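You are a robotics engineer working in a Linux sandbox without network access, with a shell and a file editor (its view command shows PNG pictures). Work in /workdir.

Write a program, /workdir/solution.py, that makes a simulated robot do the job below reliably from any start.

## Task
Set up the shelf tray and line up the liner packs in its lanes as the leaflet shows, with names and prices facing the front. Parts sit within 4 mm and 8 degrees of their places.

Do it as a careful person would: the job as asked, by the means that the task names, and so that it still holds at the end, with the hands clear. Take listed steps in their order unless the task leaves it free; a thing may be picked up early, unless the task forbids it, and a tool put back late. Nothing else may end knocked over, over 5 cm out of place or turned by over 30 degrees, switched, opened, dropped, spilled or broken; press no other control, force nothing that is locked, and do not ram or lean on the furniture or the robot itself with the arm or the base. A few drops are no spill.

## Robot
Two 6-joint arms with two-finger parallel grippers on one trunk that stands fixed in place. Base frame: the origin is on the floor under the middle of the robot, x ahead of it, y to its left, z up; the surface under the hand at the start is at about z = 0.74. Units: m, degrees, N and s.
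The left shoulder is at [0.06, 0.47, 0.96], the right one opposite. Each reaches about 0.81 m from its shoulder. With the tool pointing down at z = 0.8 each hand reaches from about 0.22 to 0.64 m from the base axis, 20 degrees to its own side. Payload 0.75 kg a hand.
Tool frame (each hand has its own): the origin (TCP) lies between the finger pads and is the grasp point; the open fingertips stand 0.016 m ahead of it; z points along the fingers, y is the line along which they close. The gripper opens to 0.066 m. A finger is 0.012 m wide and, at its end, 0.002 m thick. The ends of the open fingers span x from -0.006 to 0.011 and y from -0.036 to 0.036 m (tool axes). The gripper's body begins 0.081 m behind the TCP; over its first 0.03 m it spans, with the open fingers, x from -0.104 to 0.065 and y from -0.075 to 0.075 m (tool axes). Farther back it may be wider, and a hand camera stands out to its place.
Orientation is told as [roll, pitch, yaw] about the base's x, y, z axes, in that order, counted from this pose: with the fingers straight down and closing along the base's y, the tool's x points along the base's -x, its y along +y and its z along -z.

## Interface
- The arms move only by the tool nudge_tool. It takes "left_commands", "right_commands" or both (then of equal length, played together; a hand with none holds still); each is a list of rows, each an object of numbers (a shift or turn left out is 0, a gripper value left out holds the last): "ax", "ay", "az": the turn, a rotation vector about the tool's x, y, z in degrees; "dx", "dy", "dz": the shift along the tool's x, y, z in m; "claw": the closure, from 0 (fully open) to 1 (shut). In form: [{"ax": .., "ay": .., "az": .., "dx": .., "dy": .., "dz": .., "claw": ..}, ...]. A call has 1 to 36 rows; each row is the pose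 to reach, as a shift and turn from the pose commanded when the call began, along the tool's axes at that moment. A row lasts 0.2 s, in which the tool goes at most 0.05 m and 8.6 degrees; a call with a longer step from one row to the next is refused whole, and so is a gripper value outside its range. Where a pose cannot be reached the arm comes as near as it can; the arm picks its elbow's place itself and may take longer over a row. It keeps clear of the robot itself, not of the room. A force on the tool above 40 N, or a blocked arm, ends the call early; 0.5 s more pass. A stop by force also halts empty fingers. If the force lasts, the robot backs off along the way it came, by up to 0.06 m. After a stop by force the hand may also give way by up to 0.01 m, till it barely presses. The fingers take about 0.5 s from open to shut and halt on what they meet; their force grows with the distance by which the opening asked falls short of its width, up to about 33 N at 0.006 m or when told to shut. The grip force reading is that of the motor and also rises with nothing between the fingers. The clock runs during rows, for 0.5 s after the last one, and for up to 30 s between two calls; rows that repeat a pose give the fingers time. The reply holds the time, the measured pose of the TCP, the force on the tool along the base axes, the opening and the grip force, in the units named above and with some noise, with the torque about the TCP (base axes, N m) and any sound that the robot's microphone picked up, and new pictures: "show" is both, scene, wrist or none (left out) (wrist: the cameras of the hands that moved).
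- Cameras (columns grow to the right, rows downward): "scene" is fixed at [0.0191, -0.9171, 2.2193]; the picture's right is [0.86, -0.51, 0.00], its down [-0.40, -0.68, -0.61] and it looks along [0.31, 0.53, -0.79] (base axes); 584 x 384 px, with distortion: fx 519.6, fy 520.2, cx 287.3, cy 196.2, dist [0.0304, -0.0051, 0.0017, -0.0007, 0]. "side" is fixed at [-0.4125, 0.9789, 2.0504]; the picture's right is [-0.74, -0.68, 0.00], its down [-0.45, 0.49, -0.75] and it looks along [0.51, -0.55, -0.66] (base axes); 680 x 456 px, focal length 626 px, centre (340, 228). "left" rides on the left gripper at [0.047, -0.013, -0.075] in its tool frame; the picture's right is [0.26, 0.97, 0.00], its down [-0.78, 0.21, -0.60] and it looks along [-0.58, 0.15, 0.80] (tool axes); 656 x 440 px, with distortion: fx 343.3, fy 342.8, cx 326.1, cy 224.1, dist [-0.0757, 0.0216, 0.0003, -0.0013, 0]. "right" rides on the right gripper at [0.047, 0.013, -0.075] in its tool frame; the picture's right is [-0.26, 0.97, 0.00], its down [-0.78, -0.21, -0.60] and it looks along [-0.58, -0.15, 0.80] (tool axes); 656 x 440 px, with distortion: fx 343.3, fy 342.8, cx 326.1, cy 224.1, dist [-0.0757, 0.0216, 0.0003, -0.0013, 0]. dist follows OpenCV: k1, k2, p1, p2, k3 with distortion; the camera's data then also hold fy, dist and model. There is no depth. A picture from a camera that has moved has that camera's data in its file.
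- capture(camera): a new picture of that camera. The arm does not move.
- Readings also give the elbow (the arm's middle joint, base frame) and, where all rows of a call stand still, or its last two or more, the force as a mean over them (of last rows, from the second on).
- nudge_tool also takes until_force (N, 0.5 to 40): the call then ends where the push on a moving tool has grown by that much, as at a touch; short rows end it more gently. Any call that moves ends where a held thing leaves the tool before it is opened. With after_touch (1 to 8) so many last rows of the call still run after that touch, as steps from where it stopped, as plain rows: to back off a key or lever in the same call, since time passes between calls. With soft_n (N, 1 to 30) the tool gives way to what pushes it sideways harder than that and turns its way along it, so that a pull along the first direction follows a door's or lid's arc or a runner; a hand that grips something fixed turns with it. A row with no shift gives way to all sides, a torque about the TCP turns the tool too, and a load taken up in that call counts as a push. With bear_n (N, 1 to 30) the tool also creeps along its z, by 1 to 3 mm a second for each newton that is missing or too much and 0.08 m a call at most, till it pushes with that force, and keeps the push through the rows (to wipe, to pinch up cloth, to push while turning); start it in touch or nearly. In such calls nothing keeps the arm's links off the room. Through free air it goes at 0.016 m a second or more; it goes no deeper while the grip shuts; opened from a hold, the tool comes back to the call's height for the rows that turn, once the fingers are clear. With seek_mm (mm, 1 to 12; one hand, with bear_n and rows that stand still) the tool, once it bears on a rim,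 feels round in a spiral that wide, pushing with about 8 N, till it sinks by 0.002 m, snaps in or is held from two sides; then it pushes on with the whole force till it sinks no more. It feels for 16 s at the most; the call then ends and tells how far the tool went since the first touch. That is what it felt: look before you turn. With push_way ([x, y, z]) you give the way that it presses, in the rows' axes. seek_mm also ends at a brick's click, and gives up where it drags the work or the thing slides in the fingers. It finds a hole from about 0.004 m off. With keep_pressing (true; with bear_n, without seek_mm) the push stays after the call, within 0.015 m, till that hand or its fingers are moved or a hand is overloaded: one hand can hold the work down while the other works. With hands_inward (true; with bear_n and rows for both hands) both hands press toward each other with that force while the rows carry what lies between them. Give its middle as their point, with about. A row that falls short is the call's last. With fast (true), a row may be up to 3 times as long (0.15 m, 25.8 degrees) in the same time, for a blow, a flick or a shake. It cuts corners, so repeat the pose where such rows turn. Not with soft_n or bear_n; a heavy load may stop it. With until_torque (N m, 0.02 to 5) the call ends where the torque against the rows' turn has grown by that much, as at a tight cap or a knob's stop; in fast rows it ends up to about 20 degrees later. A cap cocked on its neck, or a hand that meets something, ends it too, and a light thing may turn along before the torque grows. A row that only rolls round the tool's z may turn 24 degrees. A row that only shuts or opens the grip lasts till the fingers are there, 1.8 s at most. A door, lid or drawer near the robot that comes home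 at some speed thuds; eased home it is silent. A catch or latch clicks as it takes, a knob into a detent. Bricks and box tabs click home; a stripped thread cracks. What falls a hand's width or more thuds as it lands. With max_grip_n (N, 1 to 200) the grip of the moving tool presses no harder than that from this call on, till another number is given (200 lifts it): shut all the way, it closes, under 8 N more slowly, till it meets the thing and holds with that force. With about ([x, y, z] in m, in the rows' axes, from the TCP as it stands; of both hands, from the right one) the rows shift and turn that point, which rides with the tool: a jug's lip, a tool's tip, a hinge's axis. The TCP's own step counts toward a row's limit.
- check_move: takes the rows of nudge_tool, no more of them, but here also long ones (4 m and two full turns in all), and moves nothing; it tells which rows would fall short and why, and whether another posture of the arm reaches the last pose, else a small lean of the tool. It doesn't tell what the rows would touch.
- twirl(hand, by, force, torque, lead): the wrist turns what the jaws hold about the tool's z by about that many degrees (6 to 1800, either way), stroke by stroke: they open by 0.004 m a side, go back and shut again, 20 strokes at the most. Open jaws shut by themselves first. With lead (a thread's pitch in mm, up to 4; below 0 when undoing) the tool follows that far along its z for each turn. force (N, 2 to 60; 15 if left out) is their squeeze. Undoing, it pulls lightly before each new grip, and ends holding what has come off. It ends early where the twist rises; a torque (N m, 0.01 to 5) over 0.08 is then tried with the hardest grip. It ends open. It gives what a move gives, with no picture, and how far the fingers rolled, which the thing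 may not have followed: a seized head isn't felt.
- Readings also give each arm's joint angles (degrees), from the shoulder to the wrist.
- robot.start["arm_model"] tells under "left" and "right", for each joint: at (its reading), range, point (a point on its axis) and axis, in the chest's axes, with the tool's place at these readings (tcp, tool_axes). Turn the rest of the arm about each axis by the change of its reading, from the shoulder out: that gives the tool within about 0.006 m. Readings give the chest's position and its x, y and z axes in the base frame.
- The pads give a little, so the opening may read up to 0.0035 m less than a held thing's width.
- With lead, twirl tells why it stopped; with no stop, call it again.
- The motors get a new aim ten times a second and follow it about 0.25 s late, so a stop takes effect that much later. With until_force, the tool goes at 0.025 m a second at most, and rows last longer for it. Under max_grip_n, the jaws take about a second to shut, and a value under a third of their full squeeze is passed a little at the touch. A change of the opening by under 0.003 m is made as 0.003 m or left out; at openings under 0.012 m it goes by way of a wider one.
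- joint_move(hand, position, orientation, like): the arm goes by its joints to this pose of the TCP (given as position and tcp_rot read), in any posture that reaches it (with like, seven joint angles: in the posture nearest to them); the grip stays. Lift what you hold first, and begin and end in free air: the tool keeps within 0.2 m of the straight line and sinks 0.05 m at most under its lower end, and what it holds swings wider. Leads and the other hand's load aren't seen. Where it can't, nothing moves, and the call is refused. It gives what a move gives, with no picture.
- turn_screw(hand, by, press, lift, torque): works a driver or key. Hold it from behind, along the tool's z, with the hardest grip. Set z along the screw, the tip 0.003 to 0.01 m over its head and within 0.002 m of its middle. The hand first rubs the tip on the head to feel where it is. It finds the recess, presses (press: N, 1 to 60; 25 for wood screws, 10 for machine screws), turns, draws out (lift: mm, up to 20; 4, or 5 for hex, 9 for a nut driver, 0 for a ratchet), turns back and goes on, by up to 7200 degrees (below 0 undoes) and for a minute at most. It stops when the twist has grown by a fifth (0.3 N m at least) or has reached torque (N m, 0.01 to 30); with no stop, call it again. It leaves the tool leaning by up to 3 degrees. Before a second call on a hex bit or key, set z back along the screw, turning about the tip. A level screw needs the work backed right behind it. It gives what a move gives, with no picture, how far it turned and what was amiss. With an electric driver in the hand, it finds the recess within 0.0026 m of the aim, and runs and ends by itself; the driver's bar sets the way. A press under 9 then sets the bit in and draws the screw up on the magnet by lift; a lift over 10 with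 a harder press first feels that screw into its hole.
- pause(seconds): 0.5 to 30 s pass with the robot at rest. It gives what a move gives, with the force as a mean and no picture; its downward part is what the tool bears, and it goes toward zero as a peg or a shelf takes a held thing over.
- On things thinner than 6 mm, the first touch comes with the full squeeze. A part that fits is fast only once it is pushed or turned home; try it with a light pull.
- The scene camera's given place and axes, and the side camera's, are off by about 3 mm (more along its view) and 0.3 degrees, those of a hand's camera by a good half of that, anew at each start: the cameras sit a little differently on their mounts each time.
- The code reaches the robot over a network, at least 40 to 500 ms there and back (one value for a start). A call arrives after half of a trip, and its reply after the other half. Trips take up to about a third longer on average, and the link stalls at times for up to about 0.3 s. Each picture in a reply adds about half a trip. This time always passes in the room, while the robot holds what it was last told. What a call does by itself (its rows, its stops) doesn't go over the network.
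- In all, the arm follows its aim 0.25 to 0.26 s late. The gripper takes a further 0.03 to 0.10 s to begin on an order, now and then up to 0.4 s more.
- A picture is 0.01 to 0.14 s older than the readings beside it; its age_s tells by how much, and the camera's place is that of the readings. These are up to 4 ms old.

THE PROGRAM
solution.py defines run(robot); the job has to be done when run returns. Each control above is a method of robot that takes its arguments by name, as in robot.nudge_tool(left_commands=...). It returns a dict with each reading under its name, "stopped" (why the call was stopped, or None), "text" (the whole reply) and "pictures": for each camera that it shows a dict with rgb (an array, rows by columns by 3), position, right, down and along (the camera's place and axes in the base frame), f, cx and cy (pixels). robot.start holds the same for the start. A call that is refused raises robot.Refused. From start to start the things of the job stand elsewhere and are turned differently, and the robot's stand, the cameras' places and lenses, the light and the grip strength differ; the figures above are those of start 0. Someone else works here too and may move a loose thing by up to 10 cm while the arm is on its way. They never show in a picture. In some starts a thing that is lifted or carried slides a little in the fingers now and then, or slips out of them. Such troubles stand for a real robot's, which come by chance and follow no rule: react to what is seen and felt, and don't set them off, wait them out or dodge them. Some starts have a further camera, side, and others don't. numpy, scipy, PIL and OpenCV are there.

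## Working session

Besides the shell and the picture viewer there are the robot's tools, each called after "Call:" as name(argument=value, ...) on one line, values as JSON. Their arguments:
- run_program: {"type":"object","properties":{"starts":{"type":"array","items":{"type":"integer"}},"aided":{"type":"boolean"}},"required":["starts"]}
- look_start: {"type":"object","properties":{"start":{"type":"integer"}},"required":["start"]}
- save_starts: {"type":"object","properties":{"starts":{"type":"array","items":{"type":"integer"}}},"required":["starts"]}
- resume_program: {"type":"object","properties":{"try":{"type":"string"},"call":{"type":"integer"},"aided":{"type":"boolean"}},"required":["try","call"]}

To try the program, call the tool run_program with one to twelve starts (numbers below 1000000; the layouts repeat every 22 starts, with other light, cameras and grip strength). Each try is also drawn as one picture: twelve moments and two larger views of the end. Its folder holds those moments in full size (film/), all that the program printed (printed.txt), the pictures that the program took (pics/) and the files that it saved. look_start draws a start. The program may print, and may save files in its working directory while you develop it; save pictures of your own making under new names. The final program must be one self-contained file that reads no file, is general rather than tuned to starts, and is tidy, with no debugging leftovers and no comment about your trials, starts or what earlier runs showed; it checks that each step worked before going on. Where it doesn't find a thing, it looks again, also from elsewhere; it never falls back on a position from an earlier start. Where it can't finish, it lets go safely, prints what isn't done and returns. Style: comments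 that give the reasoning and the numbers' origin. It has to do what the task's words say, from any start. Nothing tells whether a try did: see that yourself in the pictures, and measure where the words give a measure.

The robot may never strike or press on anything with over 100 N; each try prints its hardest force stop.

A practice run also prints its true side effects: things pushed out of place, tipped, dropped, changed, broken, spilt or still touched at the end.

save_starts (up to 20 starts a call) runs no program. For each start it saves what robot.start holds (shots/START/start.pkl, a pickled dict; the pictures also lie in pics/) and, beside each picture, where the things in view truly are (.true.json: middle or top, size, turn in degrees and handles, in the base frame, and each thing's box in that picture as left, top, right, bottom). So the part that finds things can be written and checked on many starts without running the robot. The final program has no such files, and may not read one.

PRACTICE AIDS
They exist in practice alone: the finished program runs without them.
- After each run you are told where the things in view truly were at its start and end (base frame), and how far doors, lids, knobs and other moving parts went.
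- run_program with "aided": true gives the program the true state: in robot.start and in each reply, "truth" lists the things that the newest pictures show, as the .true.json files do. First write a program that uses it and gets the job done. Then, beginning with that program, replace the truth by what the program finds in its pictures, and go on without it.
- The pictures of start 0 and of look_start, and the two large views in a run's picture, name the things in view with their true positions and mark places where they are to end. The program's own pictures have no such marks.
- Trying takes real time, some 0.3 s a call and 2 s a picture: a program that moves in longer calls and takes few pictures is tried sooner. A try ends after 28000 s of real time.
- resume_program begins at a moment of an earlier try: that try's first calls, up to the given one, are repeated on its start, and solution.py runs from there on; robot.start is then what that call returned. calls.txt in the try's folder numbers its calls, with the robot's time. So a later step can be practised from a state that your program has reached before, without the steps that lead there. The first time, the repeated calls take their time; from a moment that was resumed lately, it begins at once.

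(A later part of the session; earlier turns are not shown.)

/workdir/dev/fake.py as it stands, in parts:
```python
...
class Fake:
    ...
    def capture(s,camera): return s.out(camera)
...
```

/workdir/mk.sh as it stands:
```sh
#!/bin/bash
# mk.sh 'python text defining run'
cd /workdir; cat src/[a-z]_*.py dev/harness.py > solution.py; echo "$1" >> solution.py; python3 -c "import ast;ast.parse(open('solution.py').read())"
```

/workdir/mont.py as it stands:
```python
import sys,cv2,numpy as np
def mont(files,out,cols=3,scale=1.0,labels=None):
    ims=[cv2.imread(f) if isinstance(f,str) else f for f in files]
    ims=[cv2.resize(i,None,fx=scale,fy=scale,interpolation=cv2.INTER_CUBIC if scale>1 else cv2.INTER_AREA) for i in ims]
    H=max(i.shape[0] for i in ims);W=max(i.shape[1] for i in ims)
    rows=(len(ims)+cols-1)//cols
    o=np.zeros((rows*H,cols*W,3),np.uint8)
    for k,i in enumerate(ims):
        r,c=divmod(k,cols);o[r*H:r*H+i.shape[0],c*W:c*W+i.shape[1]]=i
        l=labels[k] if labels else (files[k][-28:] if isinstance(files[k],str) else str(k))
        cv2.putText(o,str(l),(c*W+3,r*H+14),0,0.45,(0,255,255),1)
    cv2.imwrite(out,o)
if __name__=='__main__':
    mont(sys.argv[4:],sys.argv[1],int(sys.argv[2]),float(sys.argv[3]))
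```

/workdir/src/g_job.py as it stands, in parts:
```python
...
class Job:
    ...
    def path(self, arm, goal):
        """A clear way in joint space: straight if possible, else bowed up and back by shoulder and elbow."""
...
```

```bash
cd /workdir && cat src/c_models.py; cat src/f_arm.py
```

```text
# ---------------------------------------------------------------- the kit (mm, measured in close-up pictures)

MAT_TOP = 0.748                 # m; the mat is 8 mm thick and lies on the table
FLOOR, RAIL_TOP = 5.5, 17.6     # above the tray's underside
BACK_X, FENCE_X, TICKET_X = 137.9, -122.0, -136.8       # the cross slots, from the tray's middle
LANE = 88.4                     # from divider to divider
PACK_X = (96.5, 37.4, -21.7, -80.8)                     # measured in the leaflet's view from above
KINDS = {                       # length, thickness, height, colour
    "back plate": (192, 3, 70, "black"), "divider": (245, 3, 42, "teal"), "fence": (192, 3, 38, "yellow"),
    "plain ticket": (56, 3, 36, "plain"), "rose ticket": (56, 3, 36, "rose"),
    "plain pack": (73, 51, 59, "film"), "rose pack": (73, 51, 59, "film"),
}


def part_shape(kind, standing):
    """A part's solids; on the mat, the blocks of its stand and their shade hide a plate's lowest 10 mm."""
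    length, thickness, height, colour = KINDS[kind]
    x, y = np.array([-0.5, 0.5]) * length, np.array([-0.5, 0.5]) * thickness
    solids = [(box(x, y, (0, height)), colour)]
    if colour in ("teal", "yellow"):        # the lower edge is bevelled
        solids = [(np.r_[box(x, y / 5, (0,)), box(x, y, (5, height))], colour)]
    if colour == "black":       # its glossy top edge shows light or dark, so the outline is put halfway across it
        solids = [(np.r_[box(x, y, (0, height - 5)), box(x, (0,), (height,))], colour)]
    if colour == "plain":       # only its top edge and its printed face are lighter than the mat
        solids = [(box(x, y, (0, height)), "shade"), (box(x * 1.001, y * 1.01, (height, height + 0.1)), "white"),
                  (box(x * 1.001, (y[0] - 0.1, y[0]), (0, height - 0.1)), colour)]
    if standing and colour != "film":
        solids.append((box(x * 1.005, y * 1.2, (0, 10)), "film"))
    return Shape(solids)


SHAPES = {(kind, standing): part_shape(kind, standing) for kind in KINDS for standing in (False, True)}


# The ways in which a pack can rest: upright, on its back, on its front, upside down and on either end.
RESTS = [turn(X, 0), turn(X, -90), turn(X, 90), turn(X, 180), turn(Y, 90), turn(Y, -90)]


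class Part(Frame):
    """A plate, ticket or pack. Origin: the middle of its underside; x runs along it; any print faces -y."""

    def __init__(self, kind, T, standing=True):
        super().__init__(T, None, SHAPES[kind, standing])
        self.kind, self.is_pack = kind, kind.endswith("pack")
        self.length, self.thickness, self.height = self.size = np.array(KINDS[kind][:3]) * MM

    def ends(self):
        """The ends of its underside, in its parent's frame."""
        return apply(self.T, box((-0.5, 0.5), (0,), (0,)) * self.length / MM)

    def middle(self):
        return apply(self.world(), self.height / 2 * Z)

    def rest(self):
        """Which of the RESTS it is nearest to."""
        return int(np.argmax([R[2] @ self.world()[2, :3] for R in RESTS]))

    def resting(self, T, rest):
        """Its pose when it rests in one of these ways with its middle over the level pose T."""
        return T @ pose(RESTS[rest], np.abs(RESTS[rest][2]) @ self.size / 2 * Z) @ shift(z=-self.height / 2)

    def yaw(self):
        return yaw_of(self.world()[:3, :3] @ RESTS[self.rest()].T)

    def level(self, z):
        """Sets it squarely on ground at that height, so that the errors of one fit after another don't add up."""
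        self.put(self.resting(flat(*self.middle()[:2], z, self.yaw()), self.rest()), self.parent)

    def span(self, G):
        """Its size between the fingers of a tool at G; if these lean, one tip and the other's pad meet it."""
        square = np.abs(G[:3, 1])
        return self.size[square.argmax()] + self.is_pack * 12 * MM * np.sqrt(max(1 - square.max() ** 2, 0))


def tray_shape():
    def rail(x, y, bevel, bevel_height):
        inner = [(a + bevel, b - bevel) for a, b in (sorted(x), sorted(y))]
        return np.r_[box(x, y, (FLOOR, RAIL_TOP - bevel_height)), box(*inner, (RAIL_TOP,))], "rail"

    def slot_floor(x, y):
        return box(x, y, (FLOOR, FLOOR + 0.5)), "rail"

    solids = [(box((-145.7, 145.3), (-102, 102), (FLOOR - 0.1, FLOOR)), "white"),
              (box((-145.68, 145.28), (-101.98, 101.98), (0, FLOOR - 0.2)), "shade")]
    for x, y, half in ((BACK_X, 0, 97.5), (FENCE_X, 0, 97.5), (TICKET_X, LANE / 2, 29.3), (TICKET_X, -LANE / 2, 29.3)):
        solids.append(slot_floor((x - 4, x + (10 if y else 4)), (y - half, y + half)))
        for s in (-1, 1):
            solids.append(rail((x + 2 * s, x + 5.85 * s), (y - half, y + half), 1.6, 2.5))
            solids.append(rail((x - 5.9, x + 5.9), (y + half * s, y + (half + 3.85) * s), 1.6, 2.5))
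    for y, x in itertools.product((-LANE, 0, LANE), ((-116, -84.7), (100.5, 132))):
        solids.append(slot_floor(x, (y - 2, y + 2)))
        solids += [rail(x, (y + 1.8 * s, y + 4.75 * s), 1.3, 3.2) for s in (-1, 1)]
    return Shape(solids)


def mat_shape():
    """The mat, the table round it and the leaflet that leans behind it; origin in the middle of its top."""
    return Shape([(box((-169.7, 169.7), (-430, 430), (-0.1, 0)), "mat"),
                  (box((-169.68, 169.68), (-429.98, 429.98), (-8, -0.2)), "rim"),
                  (box((169.7, 182), (-430, 430), (-8, -7)), "shade"),
                  (box((-340, 300), (-900, 600), (-40, -8)), "table"),
                  (np.r_[box((178, 183), (-205, 205), (-8,)), box((258, 263), (-205, 205), (265,))], "leaflet")], 1.0)


PRINTS = {                      # the film, the light wave, the dark wave and lettering
    "plain pack": ((205, 220, 235), (125, 170, 215), (25, 75, 150)),
    "rose pack": ((230, 100, 150), (232, 175, 205), (125, 25, 65)),
}


def pack_face(kind, rest, x, y):
    """The colours of the face that is up in one of the RESTS, at places (mm) from its middle."""
    film, light, dark = np.array(PRINTS[kind], float)
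    rgb, label, ink = np.ones(x.shape + (3,)) * film, COLOURS["white"], (0, 0, 0)
    if rest < 2:        # top and front have the same print: the name, a line of text and two waves
        y = y * (1, 51 / 59)[rest]
        rgb[y < -13.3 - 1.8 * np.cos((x + 7.2) * 2 * np.pi / 23.7)] = light
        rgb[y < -18.4 + 1.8 * np.cos((x + 2.5) * 2 * np.pi / 23.7)] = dark
        patches = [(18.4, 8.8, 2.5, dark, 0.47), (25.1, -0.8, 1.9, dark, 0.4)]
    elif rest == 2:     # the back: a label with a bar code, small print and a heading
        patches = [(21.5, 13.5, 12.5, label, 1), (17, 12.3, 7.8, ink, 0.5),
                   (29, -8.5, 6.5, dark, 0.15), (27.5, -22.5, 2.3, dark, 0.45)]
    elif rest == 3:     # the underside: a label with two lines
        patches = [(26, 0, 13, label, 1), (22, 4.5, 1.8, ink, 0.3), (13.7, -6.3, 1.8, ink, 0.2)]
    else:               # an end: the seam
        patches = [(6, 0, 26, light, 0.6)]
    for half_width, middle, half_height, colour, cover in patches:
        inside = (np.abs(x) < half_width) & (np.abs(y - middle) < half_height)
        rgb[inside] += cover * (colour - rgb[inside])
    return rgb


def pack_print(kind, blur, pitch):
    """Points on a pack's domed top and their colours."""
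    x, y = np.meshgrid(np.arange(-36, 36.1, 0.5), np.arange(-28, 28.1, 0.5))
    rgb, n = cv2.GaussianBlur(pack_face(kind, 0, x, y), (0, 0), 2 * blur), round(2 * pitch)
    x, y, rgb = (a[12:97:n, 12:133:n] for a in (x, y, rgb))     # 6 mm clear of the rounded edges
    off_centre = 1.0 if kind == "plain pack" else 1.7
    return np.dstack([x + off_centre, y, 63 - 3.0 * (x / 36) ** 2 - 3.7 * (y / 25) ** 2]) * MM, rgb


def tint(kind, rgb):
    """How strongly pixels have the hue of a pack's print, whatever the light: blue over red, or red over green."""
    more, less = (2, 0) if kind == "plain pack" else (0, 1)
    return np.log((rgb[..., more] + 10) / (rgb[..., less] + 10))


# ---------------------------------------------------------------- the hand (mm, tool axes)

def finger_shapes(side):
    """The wedge of a finger and its knuckle, from the pad's place (side: +1 or -1 along y)."""
    wedge = np.r_[box((-1.55, 8.4), (0, 1.8), (16,)),
                  np.array([(-20.75, 5.2, -38), (15.4, 5.2, -38), (19.1, 25.4, -38), (-10, 25.4, -38)]) * MM]
    knuckle = [box((6, 25), (4, 28), (-64, -45)), np.r_[wedge[4:], box((-28, 16), (7, 32), (-81,))]]
    return [Shape([(p * (1, side, 1), "robot") for p in solids], spacing)
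            for solids, spacing in (([wedge], 2 * MM), (knuckle, 8 * MM))]


FINGERS = {side: finger_shapes(side) for side in (-1, 1)}
TIP = np.array([3.4, 0, 16]) * MM       # between the ends of the fingers
OPEN = 0.066
# The body as the robot's description bounds it, the camera beside it, and the wrist behind both.
BODY = Shape([(box((-104, 65), (-75, 75), (-125, -81)), "robot"), (box((48, 68), (-35, 35), (-81, -76)), "robot"),
              (box((-50, 60), (-45, 45), (-230, -125)), "robot")], 12 * MM)
LINK = Shape([(box((-20, 320), (-45, 45), (-45, 45)), "robot")], 20 * MM)       # upper arm or forearm


def camera_mount(side):
    """The described place of a hand's camera (side: +1 left, -1 right)."""
    return pose(turn(Z, 165.15 * side) @ turn(Y, 36.62) @ turn(Z, -90), np.array([47.2, -12.45 * side, -75.45]) * MM)


# ---------------------------------------------------------------- the arms

# The arms' build, as in robot.start["arm_model"]. Joint angles (degrees) are counted alike for both arms.
SHOULDER = np.array([0.06, 0.47, 0.96])
UPPER, FORE, HAND, BEND = 0.30594, 0.3, 0.1997, 11.31
FLANGE = np.array([[0.0, 0, 1], [0, 1, 0], [-1, 0, 0]])
# Inside the joints' ranges. An elbow straighter than 39 degrees turns the joints' friction into a force reading
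# near the 40 N stop, and a wrist straighter than 18 is close to its singular pose.
LOW = np.array([-120, -70, 39, -110, 18, -165])
HIGH = np.array([120, 66, 140, 110, 118, 165])
SLACK = np.array([8, 4, 8, 8, 7, 8])    # how far a move that was planned inside these limits may still pass them
LIFT = 85 * MM          # carries a part's underside over the tallest one, the 70 mm back plate
# Spread of what the readings don't know: joint zeros (degrees), the shoulder's place (m) and lean (degrees),
# sag of joints 2 to 5 (degrees per N m), lengths of upper arm and forearm, and the fingers' place (m).
UNKNOWN = np.r_[[2.5] * 6, [7 * MM] * 3, [0.3] * 2, [0.3] * 4, [1.5 * MM] * 5]
RANDOM = np.random.default_rng(0)


class Stuck(Exception):
    """A step that can't be done."""


def chain(side, q, stretch=(0, 0)):
    """The poses of upper arm, forearm and tool; the links run along their x."""
    upper = pose(turn(Z, q[0]) @ turn(Y, q[1] + BEND - 90), SHOULDER * (1, side, 1))
    fore = upper @ pose(turn(Y, q[2] - BEND), (UPPER + stretch[0]) * X)
    wrist = pose(turn(X, q[3]) @ turn(Y, q[4]) @ turn(X, q[5]) @ FLANGE, (FORE + stretch[1]) * X)
    return upper, fore, fore @ wrist @ shift(z=HAND)


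def solve(side, T):
    """Joint angles for one tool pose or an array of them; out of reach, the elbow comes out straight."""
    x, y, z = (T[..., :3, k] for k in range(3))
    w = T[..., :3, 3] - HAND * z - SHOULDER * (1, side, 1)
    swing, d = np.arctan2(w[..., 1], w[..., 0]), np.linalg.norm(w, axis=-1)
    bend = np.arccos(np.clip((d * d - UPPER ** 2 - FORE ** 2) / (2 * UPPER * FORE), -1, 1))
    lean = np.arccos(w[..., 2] / d) - np.arctan2(FORE * np.sin(bend), UPPER + FORE * np.cos(bend))
    ahead = np.stack([np.sin(lean + bend) * np.cos(swing), np.sin(lean + bend) * np.sin(swing), np.cos(lean + bend)], -1)
    across = np.stack([-np.sin(swing), np.cos(swing), 0 * swing], -1)
    q = [swing, lean - BEND * DEG, bend + BEND * DEG,
         np.arctan2((across * z).sum(-1), (np.cross(across, ahead) * z).sum(-1)),
         np.arccos(np.clip((ahead * z).sum(-1), -1, 1)), np.arctan2((ahead * y).sum(-1), -(ahead * x).sum(-1))]
    return np.stack(q, -1) / DEG


def levers(side, q):
    """How far out the elbow, the wrist and the tool's direction bear on joints 2 to 5 under gravity."""
    upper, fore, tool = chain(side, q)
    axes = np.array([upper[:3, 1], upper[:3, 1], fore[:3, 0], fore[:3, :3] @ turn(X, q[3])[:, 1]])
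    return axes @ np.cross(Z, [UPPER * upper[:3, 0], FORE * fore[:3, 0], tool[:3, 2]]).T


def true_pose(side, q, errors):
    zero, place, lean, sag, stretch, tip = np.split(errors, [6, 9, 11, 15, 17])
    # Torque (N m) from about 1 kg each of upper arm, forearm and hand.
    torque = (levers(side, q) * [(24, 14, 0.8), (0, 14, 0.8), (0, 0, 0.8), (0, 0, 0.8)]).sum(1)
    shoulder = shift(*SHOULDER * (1, side, 1))
    stand = shoulder @ pose(turn(np.r_[lean, 0], 1), place) @ inv(shoulder)
    return stand @ chain(side, q + zero + np.r_[0, sag * torque, 0], stretch)[2] @ shift(*tip)


def play(side, q):
    """Where each joint comes to rest from its command: the middle, and how far it trails that either way.

    Gravity sets the middle and friction the trail, which grows with the shoulder's load (fitted to slow sweeps).
    """
    arms = levers(side, q)
    load = arms[0] @ (1, 0.75, 0.07) - 0.4
    return (np.array([0, 1.33 + 3.2 * load, 0.45, 0.5 * arms[2, 2], -0.08 + 0.6 * arms[3, 2], 0]),
            np.array([0.16, 1.15 + 1.9 * load, 0.43, 0.17, 0.28, 0.18]))


class Arm:
    """An arm that is steered by where its tool truly is."""

    def __init__(self, robot, name):
        self.robot, self.name, self.side = robot, name, 1 if name == "left" else -1
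        self.shoulder = SHOULDER * (1, self.side, 1)
        self.errors, self.doubt = np.zeros(len(UNKNOWN)), np.diag(UNKNOWN ** 2)
        self.tool, self.mount = Frame(np.eye(4)), camera_mount(self.side)
        self.bias = np.zeros((2, 6))        # what play() misses of the middle and of the trail
        self.drag = np.zeros(6)             # how far a load holds the joints back
        self.other, self.claw, self.stop = None, 0.0, None
        self.whim = 0       # chance in the choice of poses, so that a step that failed is tried another way
        self.held, self.origin = None, None     # the part in the fingers, and where it stood
        self.read(robot.start)
        self.command, self.command_known = self.q, False
        self.lens = self.view(robot.start["pictures"][name])
        # The place given with a picture is that of the readings, but for a fixed shift in the base frame.
        given = camera_pose(robot.start["pictures"][name])
        self.camera_shift = given[:3, 3] - (chain(self.side, self.q)[2] @ self.mount)[:3, 3]

    def read(self, reply):
        for arm in filter(None, (self, self.other)):
            R = Rotation.from_euler("xyz", reply[arm.name + "_tcp_rot"], degrees=True).as_matrix() @ DOWN
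            arm.gap = reply[arm.name + "_finger_gap"]
            arm.read_pose(pose(R, reply[arm.name + "_position"]))

    def read_pose(self, T):
        self.q = solve(self.side, T)
        self.tool.T = self.pose_at(self.q)

    def pose_at(self, q):
        return true_pose(self.side, q, self.errors)

    def joints(self, T):
        """The joint readings at which the tool truly has this pose."""
        aim = shift(*-self.errors[6:9]) @ T
        for _ in range(4):
            q = solve(self.side, aim) - self.errors[:6]
            aim = T @ inv(self.pose_at(q)) @ aim
        return q

    def strain(self, T):
        """A cost for each of an array of tool poses: low with room to spare, infinite beyond the limits."""
        q = solve(self.side, shift(*-self.errors[6:9]) @ T) - self.errors[:6]
        room = np.minimum(q - LOW, HIGH - q)
        cost = 2 * (np.maximum(1 - room / (10, 6, 14, 20, 15, 25), 0) ** 2).sum(-1)
        # The wrist keeps off the trunk, and the hand's body off the robot's stand (check_move: x 0.175, z 0.86).
        wrist = T[..., :3, 3] - HAND * T[..., :3, 2]
        x, _, z = np.moveaxis(T[..., :3, :3] @ box((-115, 65), (-75, 75), (-125, -81)).T + T[..., :3, 3:], -2, 0)
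        clear = (np.hypot(wrist[..., 0], wrist[..., 1]) > 0.22) & ((x > 0.185) | (z > 0.885)).all(-1)
        return np.where((room.min(-1) > 0) & clear, cost + self.whim * RANDOM.random(cost.shape), np.inf)

    def hand(self, T=None, gap=None):
        """The hand as things, now or at another pose: both fingertips, both knuckles, the body."""
        tool, gap = Frame(self.tool.T if T is None else T), self.gap if gap is None else gap
        fingers = [Frame(shift(y=s * gap / 2), tool, FINGERS[s][k]) for k in (0, 1) for s in (-1, 1)]
        return fingers + [Frame(np.eye(4), tool, BODY)]

    def limbs(self, q=None):
        """The whole arm as things, with what it holds."""
        q = self.q if q is None else q
        T = self.pose_at(q)
        things = self.hand(T) + [Frame(link, None, LINK) for link in chain(self.side, q)[:2]]
        return things + ([Frame(T @ self.held.T, None, self.held.shape)] if self.held else [])

    # ------------------------------------------------------------ seeing

    def picture(self):
        """A new picture. Its camera data update the pose, since the wrist creeps a little after a move."""
        picture = self.robot.capture(camera=self.name)["pictures"][self.name]
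        self.read_pose(shift(*-self.camera_shift) @ camera_pose(picture) @ inv(camera_mount(self.side)))
        return picture

    def view(self, picture=None):
        view = View(picture or self.picture(), Frame(self.mount, Frame(self.tool.T)))
        view.hide(self.hand()[:4])
        return view

    def fit_mount(self, pictures):
        """Finds the camera's place on the hand from the open fingers, which stay sharp in the pictures' mean."""
        mean = dict(pictures[0], rgb=np.mean([p["rgb"] for p in pictures], 0))
        view, hand = View(mean, Frame(camera_mount(self.side))), self.hand(np.eye(4), OPEN)
        view.hide([Frame(finger.T, None, Shape([(finger.shape.corners[:8], "robot")])) for finger in hand[2:4]])
        backdrop = Frame(np.eye(4), None, Shape([(box((-3e3, 3e3), (-3e3, 3e3), (500, 510)), "mat")], 9.0))
        good = Fit(view, hand[:2], hand[:2] + [backdrop], view.frame, spread(1.4, 0.12), least=0.5).good
        self.mount = view.frame.T
        return good

    def learn(self, picture, q, tray, scene):
        """Improves the estimate of the arm's errors from a picture of the tray (a Kalman filter's step)."""
        self.tool.T = T = self.pose_at(q)
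        view = self.view(picture)
        G = np.array([difference(T, true_pose(self.side, q, self.errors + 1e-3 * e)) / (1e-3 * e.sum())
                      for e in np.diag(UNKNOWN)]).T
        prior = G @ self.doubt @ G.T + spread(0.2, 0.04)
        fit = Fit(view, [tray], scene, view.frame.parent, prior, least=0.7)
        good = fit.good and fit.count > 120
        if good:
            gain = self.doubt @ G.T @ np.linalg.inv(prior)
            change = gain @ fit.moved
            self.errors = self.errors + change
            # A twentieth of the change stays in doubt, as the step is only linear.
            self.doubt = self.doubt - gain @ (prior - fit.covariance) @ gain.T + np.diag((change / 20) ** 2)
        self.tool.T = self.pose_at(self.q)
        return good

    # ------------------------------------------------------------ moving

    def jump(self, q):
        """Moves by joint_move, after which the commanded pose is known exactly. For free air only."""
        T = chain(self.side, q)[2]
        angles = Rotation.from_matrix(T[:3, :3] @ DOWN).as_euler("xyz", degrees=True)
        like = np.insert(q * (-self.side, 1, 1, -self.side, 1, -self.side), 2, 0)
        reply = self.robot.joint_move(hand=self.name, position=T[:3, 3].tolist(), orientation=angles.tolist(),
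                                      like=like.tolist())
        self.read(reply)
        self.command, self.command_known = (self.q, False) if reply["stopped"] else (q, True)

    def send(self, commands, **options):
        """Plays joint commands as rows of nudge_tool. Returns whether all of them ran."""
        rows, at = [], self.command
        for command in commands:
            x = difference(chain(self.side, at)[2], chain(self.side, command)[2])
            n = int(max(np.linalg.norm(x[:3]) / 0.04, np.linalg.norm(x[3:]) / (7.5 * DEG))) + 1     # a row's limits
            rows += list(np.linspace(at, command, n + 1)[1:])
            at = command
        for first in range(0, len(rows), 36):
            start, part = chain(self.side, self.command)[2], rows[first:first + 36]
            steps = [difference(start, chain(self.side, q)[2]) / (1, 1, 1, DEG, DEG, DEG) for q in part]
            plain = [dict(zip(("dx", "dy", "dz", "ax", "ay", "az"), x.tolist()), claw=self.claw) for x in steps]
            reply = self.robot.nudge_tool(**{self.name + "_commands": plain}, **options)
            self.read(reply)
            self.command, self.stop = part[-1], reply["stopped"]
            if self.stop:       # the next rows count from where the tool has come to rest
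                self.command, self.command_known = self.q, False
                return False
            if any("out of reach" in key for key in reply):
                self.command, self.command_known = self.q - play(self.side, self.q)[0], False
                raise Stuck(f"the {self.name} arm falls short")
        return True

    def follow(self, path, learn=True):
        """Leads the joints through these readings, each commanded beyond its aim by the play of its direction."""
        moves = np.abs(path - self.q).max(0) > (0.05, 0.08, 0.1, 0.15, 0.15, 0.15)      # else not worth a move
        q, commands = self.q, []
        for aim in np.where(moves, path, self.q):
            way = np.sign(aim - q)
            middle, trail = play(self.side, aim)
            middle = middle + self.drag + self.bias[0]
            lag = middle - way * (trail + self.bias[1])
            commands += [aim - lag] if commands else [q - lag, aim - lag]       # takes up the play before moving
            q = aim
        # The last row puts each command in the middle of its play, where the joint neither creeps nor is jogged.
        if not self.send(commands + commands[-1:] * 2 + [q - middle]):
            return False
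        if learn:       # slowly, since most of a single miss is chance
            self.bias += 0.07 * np.clip(self.q - q, -0.4, 0.4) * [np.abs(way), -way]
        return True

    def line(self, T, pace=15 * MM, learn=True):
        """Moves the tool straight to a pose, by pace a row."""
        start, x = self.tool.T, difference(self.tool.T, T)
        n = int(max(np.linalg.norm(x[:3]) / pace, np.linalg.norm(x[3:]) / (5 * DEG))) + 1
        path = np.array([self.joints(start @ step(x * (k + 1) / n)) for k in range(n)])
        if (np.minimum(path - LOW, HIGH - path) < np.minimum(np.minimum(self.q - LOW, HIGH - self.q) - 1, -SLACK)).any():
            raise Stuck(f"the {self.name} arm doesn't reach")
        return self.follow(path, learn)

    def miss(self, T, points):
        """How far points that ride with the tool (tool axes) are from where they would be with the tool at T."""
        return apply(self.tool.T, points) - apply(T, points)

    def settle(self, T, points, within, pace=15 * MM):
        """Moves to a pose in free air and corrects until the points are within that distance, seen from above."""
        for _ in range(5):
            self.line(T, pace)
            miss = self.miss(T, points)
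            blocked = self.stop or miss[:, 2].max() > 9 * MM       # free moves end up to 6 mm high
            if blocked or (np.linalg.norm(miss[:, :2], axis=1).max() < within and np.abs(miss[:, 2]).max() < 2 * within):
                break
        return not self.stop and np.linalg.norm(miss, axis=1).max() < 4 * within

    def lift(self, up):
        """Raises the tool by that much."""
        try:
            self.line(shift(z=up) @ self.tool.T)
        except Stuck:       # at full stretch the hand only rises if it also comes back
            self.line(shift(*up * (Z + unit(self.shoulder - self.tool.T[:3, 3]) / 4)) @ self.tool.T)

    def rise(self):
        """Lifts the fingertips, and what they hold, until they are over all parts."""
        for _ in range(4):      # friction in the joints can stop a move
            lowest = min(apply(thing.world(), thing.shape.corners)[:, 2].min()
                         for thing in filter(None, self.hand()[:2] + [self.held]))
            if lowest > MAT_TOP + LIFT - 10 * MM:
                return
            self.lift(MAT_TOP + LIFT - lowest)
        raise Stuck(f"the {self.name} hand doesn't come up")

    def grips(self, span):
        """Whether the opening fits a part of that size: a 3 mm plate reads 1.9 mm, and empty fingers 0."""
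        return max(span - 9 * MM, 0.8 * MM) < self.gap < span + 5.5 * MM

    def open_to(self, gap):
        self.claw = float(np.clip(1 - gap / OPEN, 0, 1))
        self.send([self.command] * 2)

    def shut(self, force):
        self.claw = 1.0
        self.send([self.command] * 4, max_grip_n=force)
```

```bash
cd /workdir && ./mk.sh '
def main2(r):
    job=Job(r); job.prepare(); job.insist(job.pull_tray); job.fill(job.places[0])
_survey=Job.survey
def survey(s):
    if s.lost_at is not None and ncall()>0:
        DEV["ns"]=DEV.get("ns",0)+1
        if DEV["ns"]>1: raise EndOfLog
    return _survey(s)
Job.survey=survey
def run(robot): dev_run(robot,main2,more=1,bad=1)
' && python3 -c "
import cv2,sys
sys.path.insert(0,'.')
from mont import mont
d='runs/063_start189/pics/'
mont([d+f for f in '125_left.png 129_left.png 133_left.png 136_left.png 138_left.png 140_left.png 144_left.png 156_left.png 158_left.png 160_left.png 164_right.png 166_left.png'.split()],'/tmp/m.png',3,0.75)"
```

```text
(no output)
```

View /tmp/m.png

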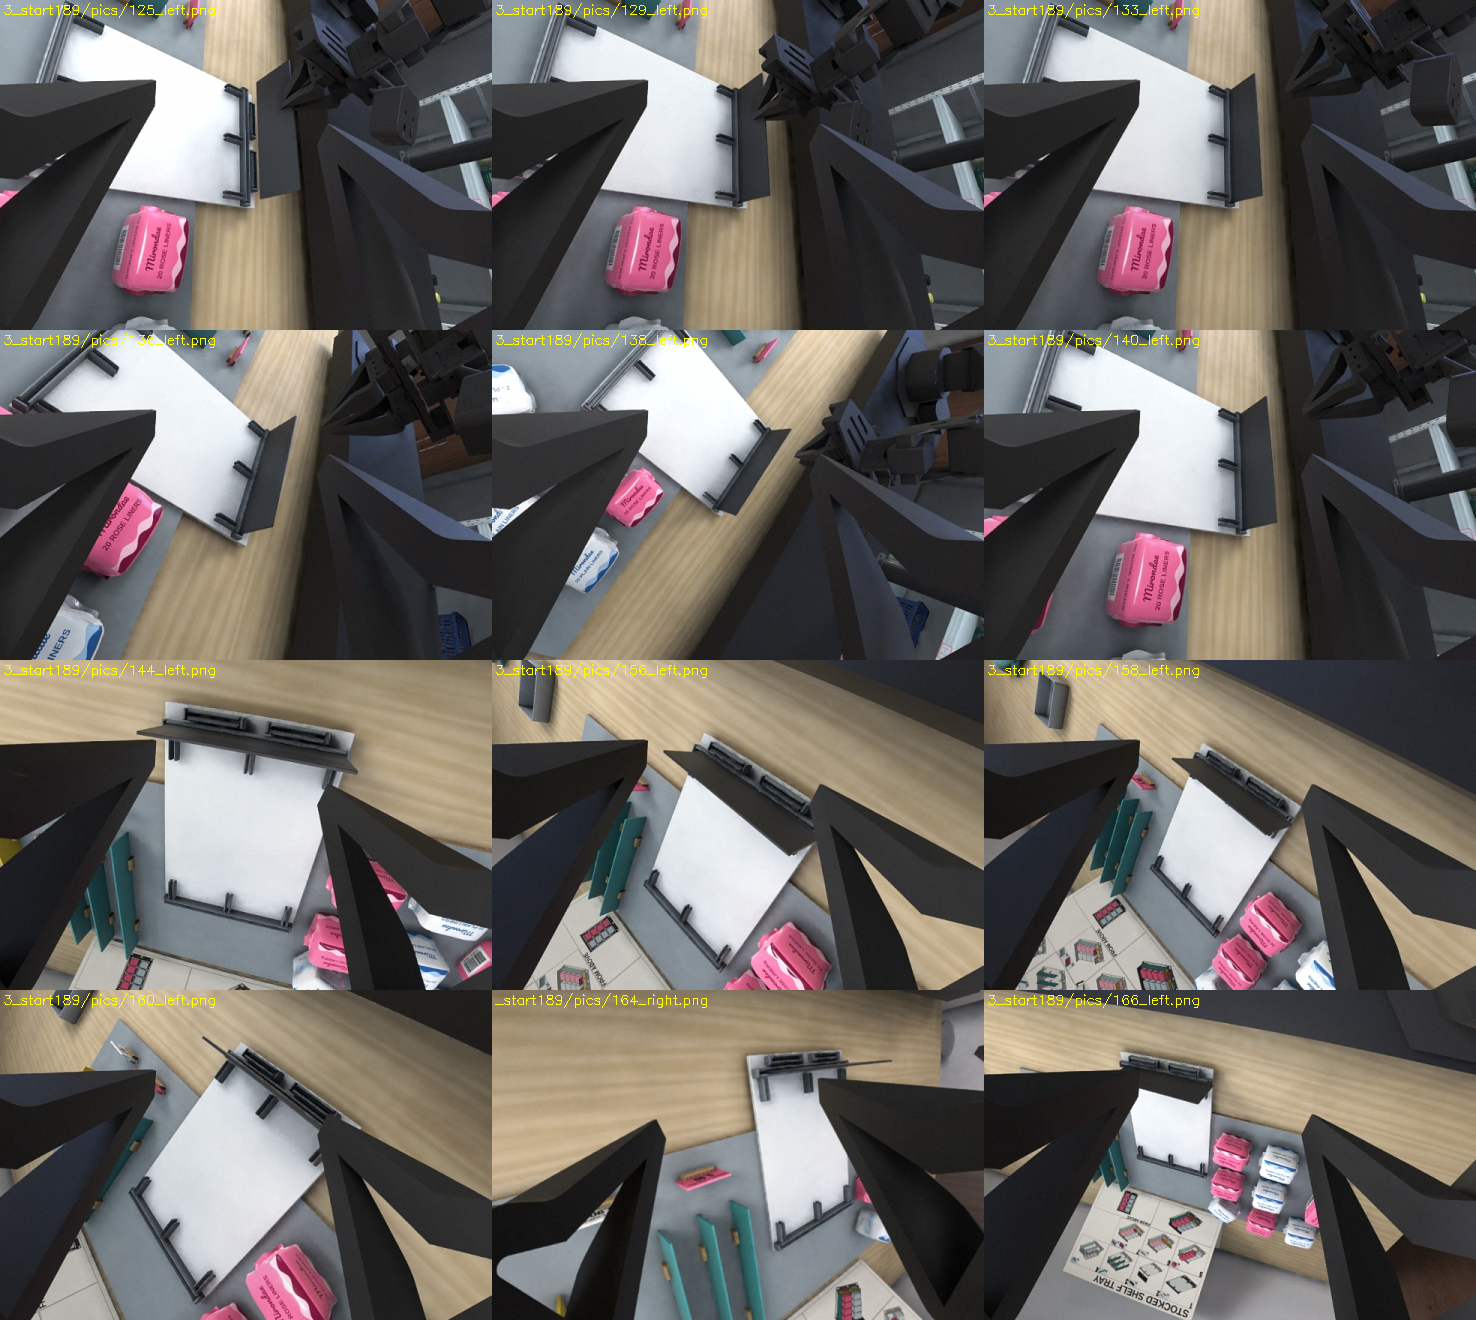

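Call:
run_program(starts=[189], aided=true)

```text
start 189: the program ran to its end; ended at 367 s after 144 calls; force stops 0; side effects: none; picture: runs/064_start189/film.png
truly, at the start (base frame, m): lane divider middle [0.588, -0.11, 0.769], turned -90.0 degrees; lane divider middle [0.588, -0.16, 0.769], turned -90.0 degrees; lane divider middle [0.588, -0.21, 0.769], turned -90.0 degrees; tall back plate middle [0.588, -0.264, 0.783], turned 0.0 degrees; low front fence middle [0.588, -0.32, 0.767], turned 0.0 degrees; plain liner pack middle [0.658, 0.425, 0.778], turned -86.0 degrees; plain liner pack middle [0.643, 0.215, 0.778], turned 58.0 degrees; plain liner pack middle [0.553, 0.32, 0.778], turned -90.0 degrees; plain liner pack middle [0.448, 0.32, 0.778], turned -93.0 degrees; price ticket middle [0.418, -0.26, 0.766], turned -90.0 degrees; rose liner pack middle [0.658, 0.32, 0.778], turned -96.0 degrees; rose liner pack middle [0.549, 0.443, 0.778], turned 172.0 degrees; rose liner pack middle [0.553, 0.215, 0.778], turned -91.0 degrees; rose liner pack middle [0.448, 0.215, 0.778], turned -96.0 degrees; price ticket middle [0.418, -0.15, 0.766], turned -90.0 degrees; security tag middle [0.248, -0.64, 0.75], turned -110.0 degrees
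truly, at the end (base frame, m): lane divider middle [0.588, -0.11, 0.769], turned -90.0 degrees; lane divider middle [0.588, -0.16, 0.769], turned -90.0 degrees; lane divider middle [0.588, -0.21, 0.769], turned -90.0 degrees; tall back plate middle [0.565, 0.051, 0.789], turned 90.0 degrees; low front fence middle [0.588, -0.32, 0.767], turned 0.0 degrees; plain liner pack middle [0.658, 0.425, 0.778], turned -86.0 degrees; plain liner pack middle [0.643, 0.215, 0.778], turned 58.0 degrees; plain liner pack middle [0.553, 0.32, 0.778], turned -90.0 degrees; plain liner pack middle [0.448, 0.32, 0.778], turned -93.0 degrees; price ticket middle [0.418, -0.26, 0.766], turned -90.0 degrees; rose liner pack middle [0.658, 0.32, 0.778], turned -96.0 degrees; rose liner pack middle [0.549, 0.443, 0.778], turned 172.0 degrees; rose liner pack middle [0.553, 0.215, 0.778], turned -91.0 degrees; rose liner pack middle [0.448, 0.215, 0.778], turned -96.0 degrees; price ticket middle [0.418, -0.15, 0.766], turned -90.0 degrees; grey kit board middle [0.553, 0.05, 0.75], turned -90.0 degrees
2 1.  0.1 1.2]
[67]     fit plain ticket BAD 0.00 n=0 moved [ 0.  0.  0.  0. -0.  0.] sd [7.  4.7 0.2 1.  0.1 8.3]
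[67]     fit plain ticket BAD 0.44 n=11 moved [-0.1  1.2  0.  -0.1  0.  -2.5] sd [10.   0.8  0.2  1.   0.1  1.7]
[67]     fit plain ticket BAD 0.52 n=15 moved [-0.2  4.3  0.  -0.2 -0.   2.5] sd [3.9 0.7 0.2 1.  0.1 0.7]
[67]     fit plain ticket BAD 0.50 n=7 moved [-0.1 -9.1 -0.   0.2  0.  -1. ] sd [11.   0.8  0.2  1.   0.1  1.3]
[67]     fit plain ticket BAD 0.00 n=0 moved [ 1.1 -8.7  0.   0.2  0.  -0.8] sd [8.  5.1 0.2 1.  0.1 8.7]
[67]     fit plain ticket BAD 0.00 n=0 moved [0. 0. 0. 0. 0. 0.] sd [7.8 5.5 0.2 1.  0.1 8.6]
[67] survey -> 15 missing []
[86] tray off goal by [-1.8  1.3  0.2 -0.  -0.1  0.1]
[86] grasp R back plate[591,-269,748,1] tip [-28.8   0.   46. ] tilt 6 lean 0 cam -0.1
[89]    measure r True back plate[584,-270,748,0]  true-est [ 3.8  6.6 -0. ] yaw 0.0 tilt 3
[94]   picked True gap 2.1
[96]  put at [-122.     0.     5.5] tip [-28.7  -0.   46.2] tilt 6 lean 0 cam -0.1
[101]    measure l True back plate[302,45,790,90] held true-est [ 3.8  6.5 -0.4] yaw 90.0 tilt 0
[108]    measure l True back plate[304,45,754,90] held true-est [ 3.3  7.  -0.3] yaw 90.0 tilt 1
[112]     fit back plate BAD 0.95 n=19 moved [ 0.3 -0.   0.   0.1  0.   0.1] sd [1.  2.1 0.5 2.3 0.2 0.6]
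[112]    measure l True back plate[304,45,754,90]  true-est [3.1 6.7 0. ] yaw 90.0 tilt 0
[114]    measure l True back plate[303,45,754,90]  true-est [4.2 7.1 0.5] yaw 90.0 tilt 0
[116]    measure l True back plate[303,45,754,90]  true-est [3.9 7.3 0.5] yaw 90.0 tilt 0
[118]    measure l True back plate[303,45,754,90]  true-est [3.5 6.6 0.5] yaw 90.0 tilt 0
[118]   released back plate[303,45,754,90] true-est [3.5 6.6 0.5] yaw 90.0 tilt 0
[118] grasp L back plate[303,45,754,90] tip [28.8  0.  46. ] tilt -36 lean 0 cam 0.6
[121]    measure l True back plate[302,46,754,90]  true-est [3.8 6.1 0.5] yaw 90.0 tilt 0
[126]   picked True gap 2.1
[128]  put at [137.9   0.    5.5] tip [29.9  0.  45.1] tilt -36 lean 0 cam 0.6
[133]    measure r True back plate[563,45,787,90] held true-est [ 2.1  6.5 -1.2] yaw 90.0 tilt 0
[140]    measure r True back plate[564,44,755,90] held true-est [ 2.5  6.7 -1.2] yaw 90.0 tilt 1
[144]    measure r True back plate[562,45,754,90]  true-est [2.1 6.4 0.5] yaw 90.0 tilt 0
[144]   released back plate[562,45,754,90] true-est [2.1 6.4 0.5] yaw 90.0 tilt 0
[144] DONE back plate [-0.6 -0.1  0.3  0.8  0.  -0.1]  t 366.6
calls 144 time 366.6 cpu 32
```

```bash
cd /workdir && cat > solution.py <<'EOF'
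def run(robot):
    s=robot.start
    print(s.get('stopped')); print(s['text'][-1500:])
    for cam in ('scene','left'):
        r=robot.capture(camera=cam)
        for t in r.get('truth',[]):
            if 'plate' in t['name'] or 'tray' in t['name']: print(cam,t)
EOF
```

```text
(no output)
```

Call:
resume_program(try="063_start189", call=124, aided=true)

```text
start 189: the program ran to its end; ended at 333 s after 2 calls; force stops 0; side effects: none; picture: runs/065_start189/film.png
truly, at the start (base frame, m): lane divider middle [0.588, -0.11, 0.769], turned -90.0 degrees; lane divider middle [0.588, -0.16, 0.769], turned -90.0 degrees; lane divider middle [0.588, -0.21, 0.769], turned -90.0 degrees; tall back plate middle [0.588, -0.264, 0.783], turned 0.0 degrees; low front fence middle [0.588, -0.32, 0.767], turned 0.0 degrees; plain liner pack middle [0.658, 0.425, 0.778], turned -86.0 degrees; plain liner pack middle [0.643, 0.215, 0.778], turned 58.0 degrees; plain liner pack middle [0.553, 0.32, 0.778], turned -90.0 degrees; plain liner pack middle [0.448, 0.32, 0.778], turned -93.0 degrees; price ticket middle [0.418, -0.26, 0.766], turned -90.0 degrees; rose liner pack middle [0.658, 0.32, 0.778], turned -96.0 degrees; rose liner pack middle [0.549, 0.443, 0.778], turned 172.0 degrees; rose liner pack middle [0.553, 0.215, 0.778], turned -91.0 degrees; rose liner pack middle [0.448, 0.215, 0.778], turned -96.0 degrees; price ticket middle [0.418, -0.15, 0.766], turned -90.0 degrees; security tag middle [0.248, -0.64, 0.75], turned -110.0 degrees
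truly, at the end (base frame, m): lane divider middle [0.588, -0.11, 0.769], turned -90.0 degrees; lane divider middle [0.588, -0.16, 0.769], turned -90.0 degrees; lane divider middle [0.588, -0.21, 0.769], turned -90.0 degrees; tall back plate middle [0.311, 0.061, 0.795], turned 90.0 degrees; low front fence middle [0.588, -0.32, 0.767], turned 0.0 degrees; plain liner pack middle [0.658, 0.425, 0.778], turned -86.0 degrees; plain liner pack middle [0.643, 0.215, 0.778], turned 58.0 degrees; plain liner pack middle [0.553, 0.32, 0.778], turned -90.0 degrees; plain liner pack middle [0.448, 0.32, 0.778], turned -93.0 degrees; price ticket middle [0.418, -0.26, 0.766], turned -90.0 degrees; rose liner pack middle [0.658, 0.32, 0.778], turned -96.0 degrees; rose liner pack middle [0.549, 0.443, 0.778], turned 172.0 degrees; rose liner pack middle [0.553, 0.215, 0.778], turned -91.0 degrees; rose liner pack middle [0.448, 0.215, 0.778], turned -96.0 degrees; price ticket middle [0.418, -0.15, 0.766], turned -90.0 degrees; shelf tray middle [0.429, 0.051, 0.757], turned -90.0 degrees
stopped in row 6 (left hand): the held thing left the tool; the commanded pose is now the measured one
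time: 332.3
left_position: [0.3109, 0.0904, 0.894]
left_tcp_rot: [2.9, 36.1, 94.0]
left_force: [-1.3, 1.8, -0.7]
left_torque: [-0.03, 0.06, 0.03]
left_finger_gap: 0.0
left_grasp_force: 15.4
left_joint angles: [46.0, 13.2, 0.0, 114.5, 47.6, 34.4, 103.1]
left_elbow: [0.148, 0.379, 1.2392]
right_position: [0.3001, -0.5003, 1.0299]
right_tcp_rot: [-0.1, -0.2, -0.1]
right_force: [2.9, -0.2, 3.8]
right_torque: [0.13, 0.46, 0.02]
right_finger_gap: 0.0132
right_grasp_force: 0.0
right_joint angles: [-7.1, -22.0, 0.0, 117.9, -0.1, 84.0, -7.0]
right_elbow: [0.003, -0.4629, 1.26]
left joints allow a turn about the tool's z of: [280.0, -70.0]
chest position: [-0.0002, 0.0001, 0.9601]
chest axes: [[1.0, 0.0, 0.0], [0.0, 1.0, 0.0], [0.0, 0.0, 1.0]]
stopped in row 6 (left hand): the held thing left the tool; the commanded pose is now the measured one
scene {'name': 'tall back plate', 'centre': [0.311, 0.061, 0.795], 'size': [0.192, 0.003, 0.07], 'yaw': 90.0, 'tilt': 6, 'foot_top_z': [0.754, 0.836]}
scene {'name': 'shelf tray', 'centre': [0.429, 0.051, 0.757], 'size': [0.204, 0.291, 0.018], 'yaw': -90.0, 'tilt': 0, 'foot_top_z': [0.748, 0.766]}
left {'name': 'tall back plate', 'centre': [0.311, 0.061, 0.795], 'size': [0.192, 0.003, 0.07], 'yaw': 90.0, 'tilt': 6, 'foot_top_z': [0.754, 0.836]}
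left {'name': 'shelf tray', 'centre': [0.429, 0.051, 0.757], 'size': [0.204, 0.291, 0.018], 'yaw': -90.0, 'tilt': 0, 'foot_top_z': [0.748, 0.766]}
```

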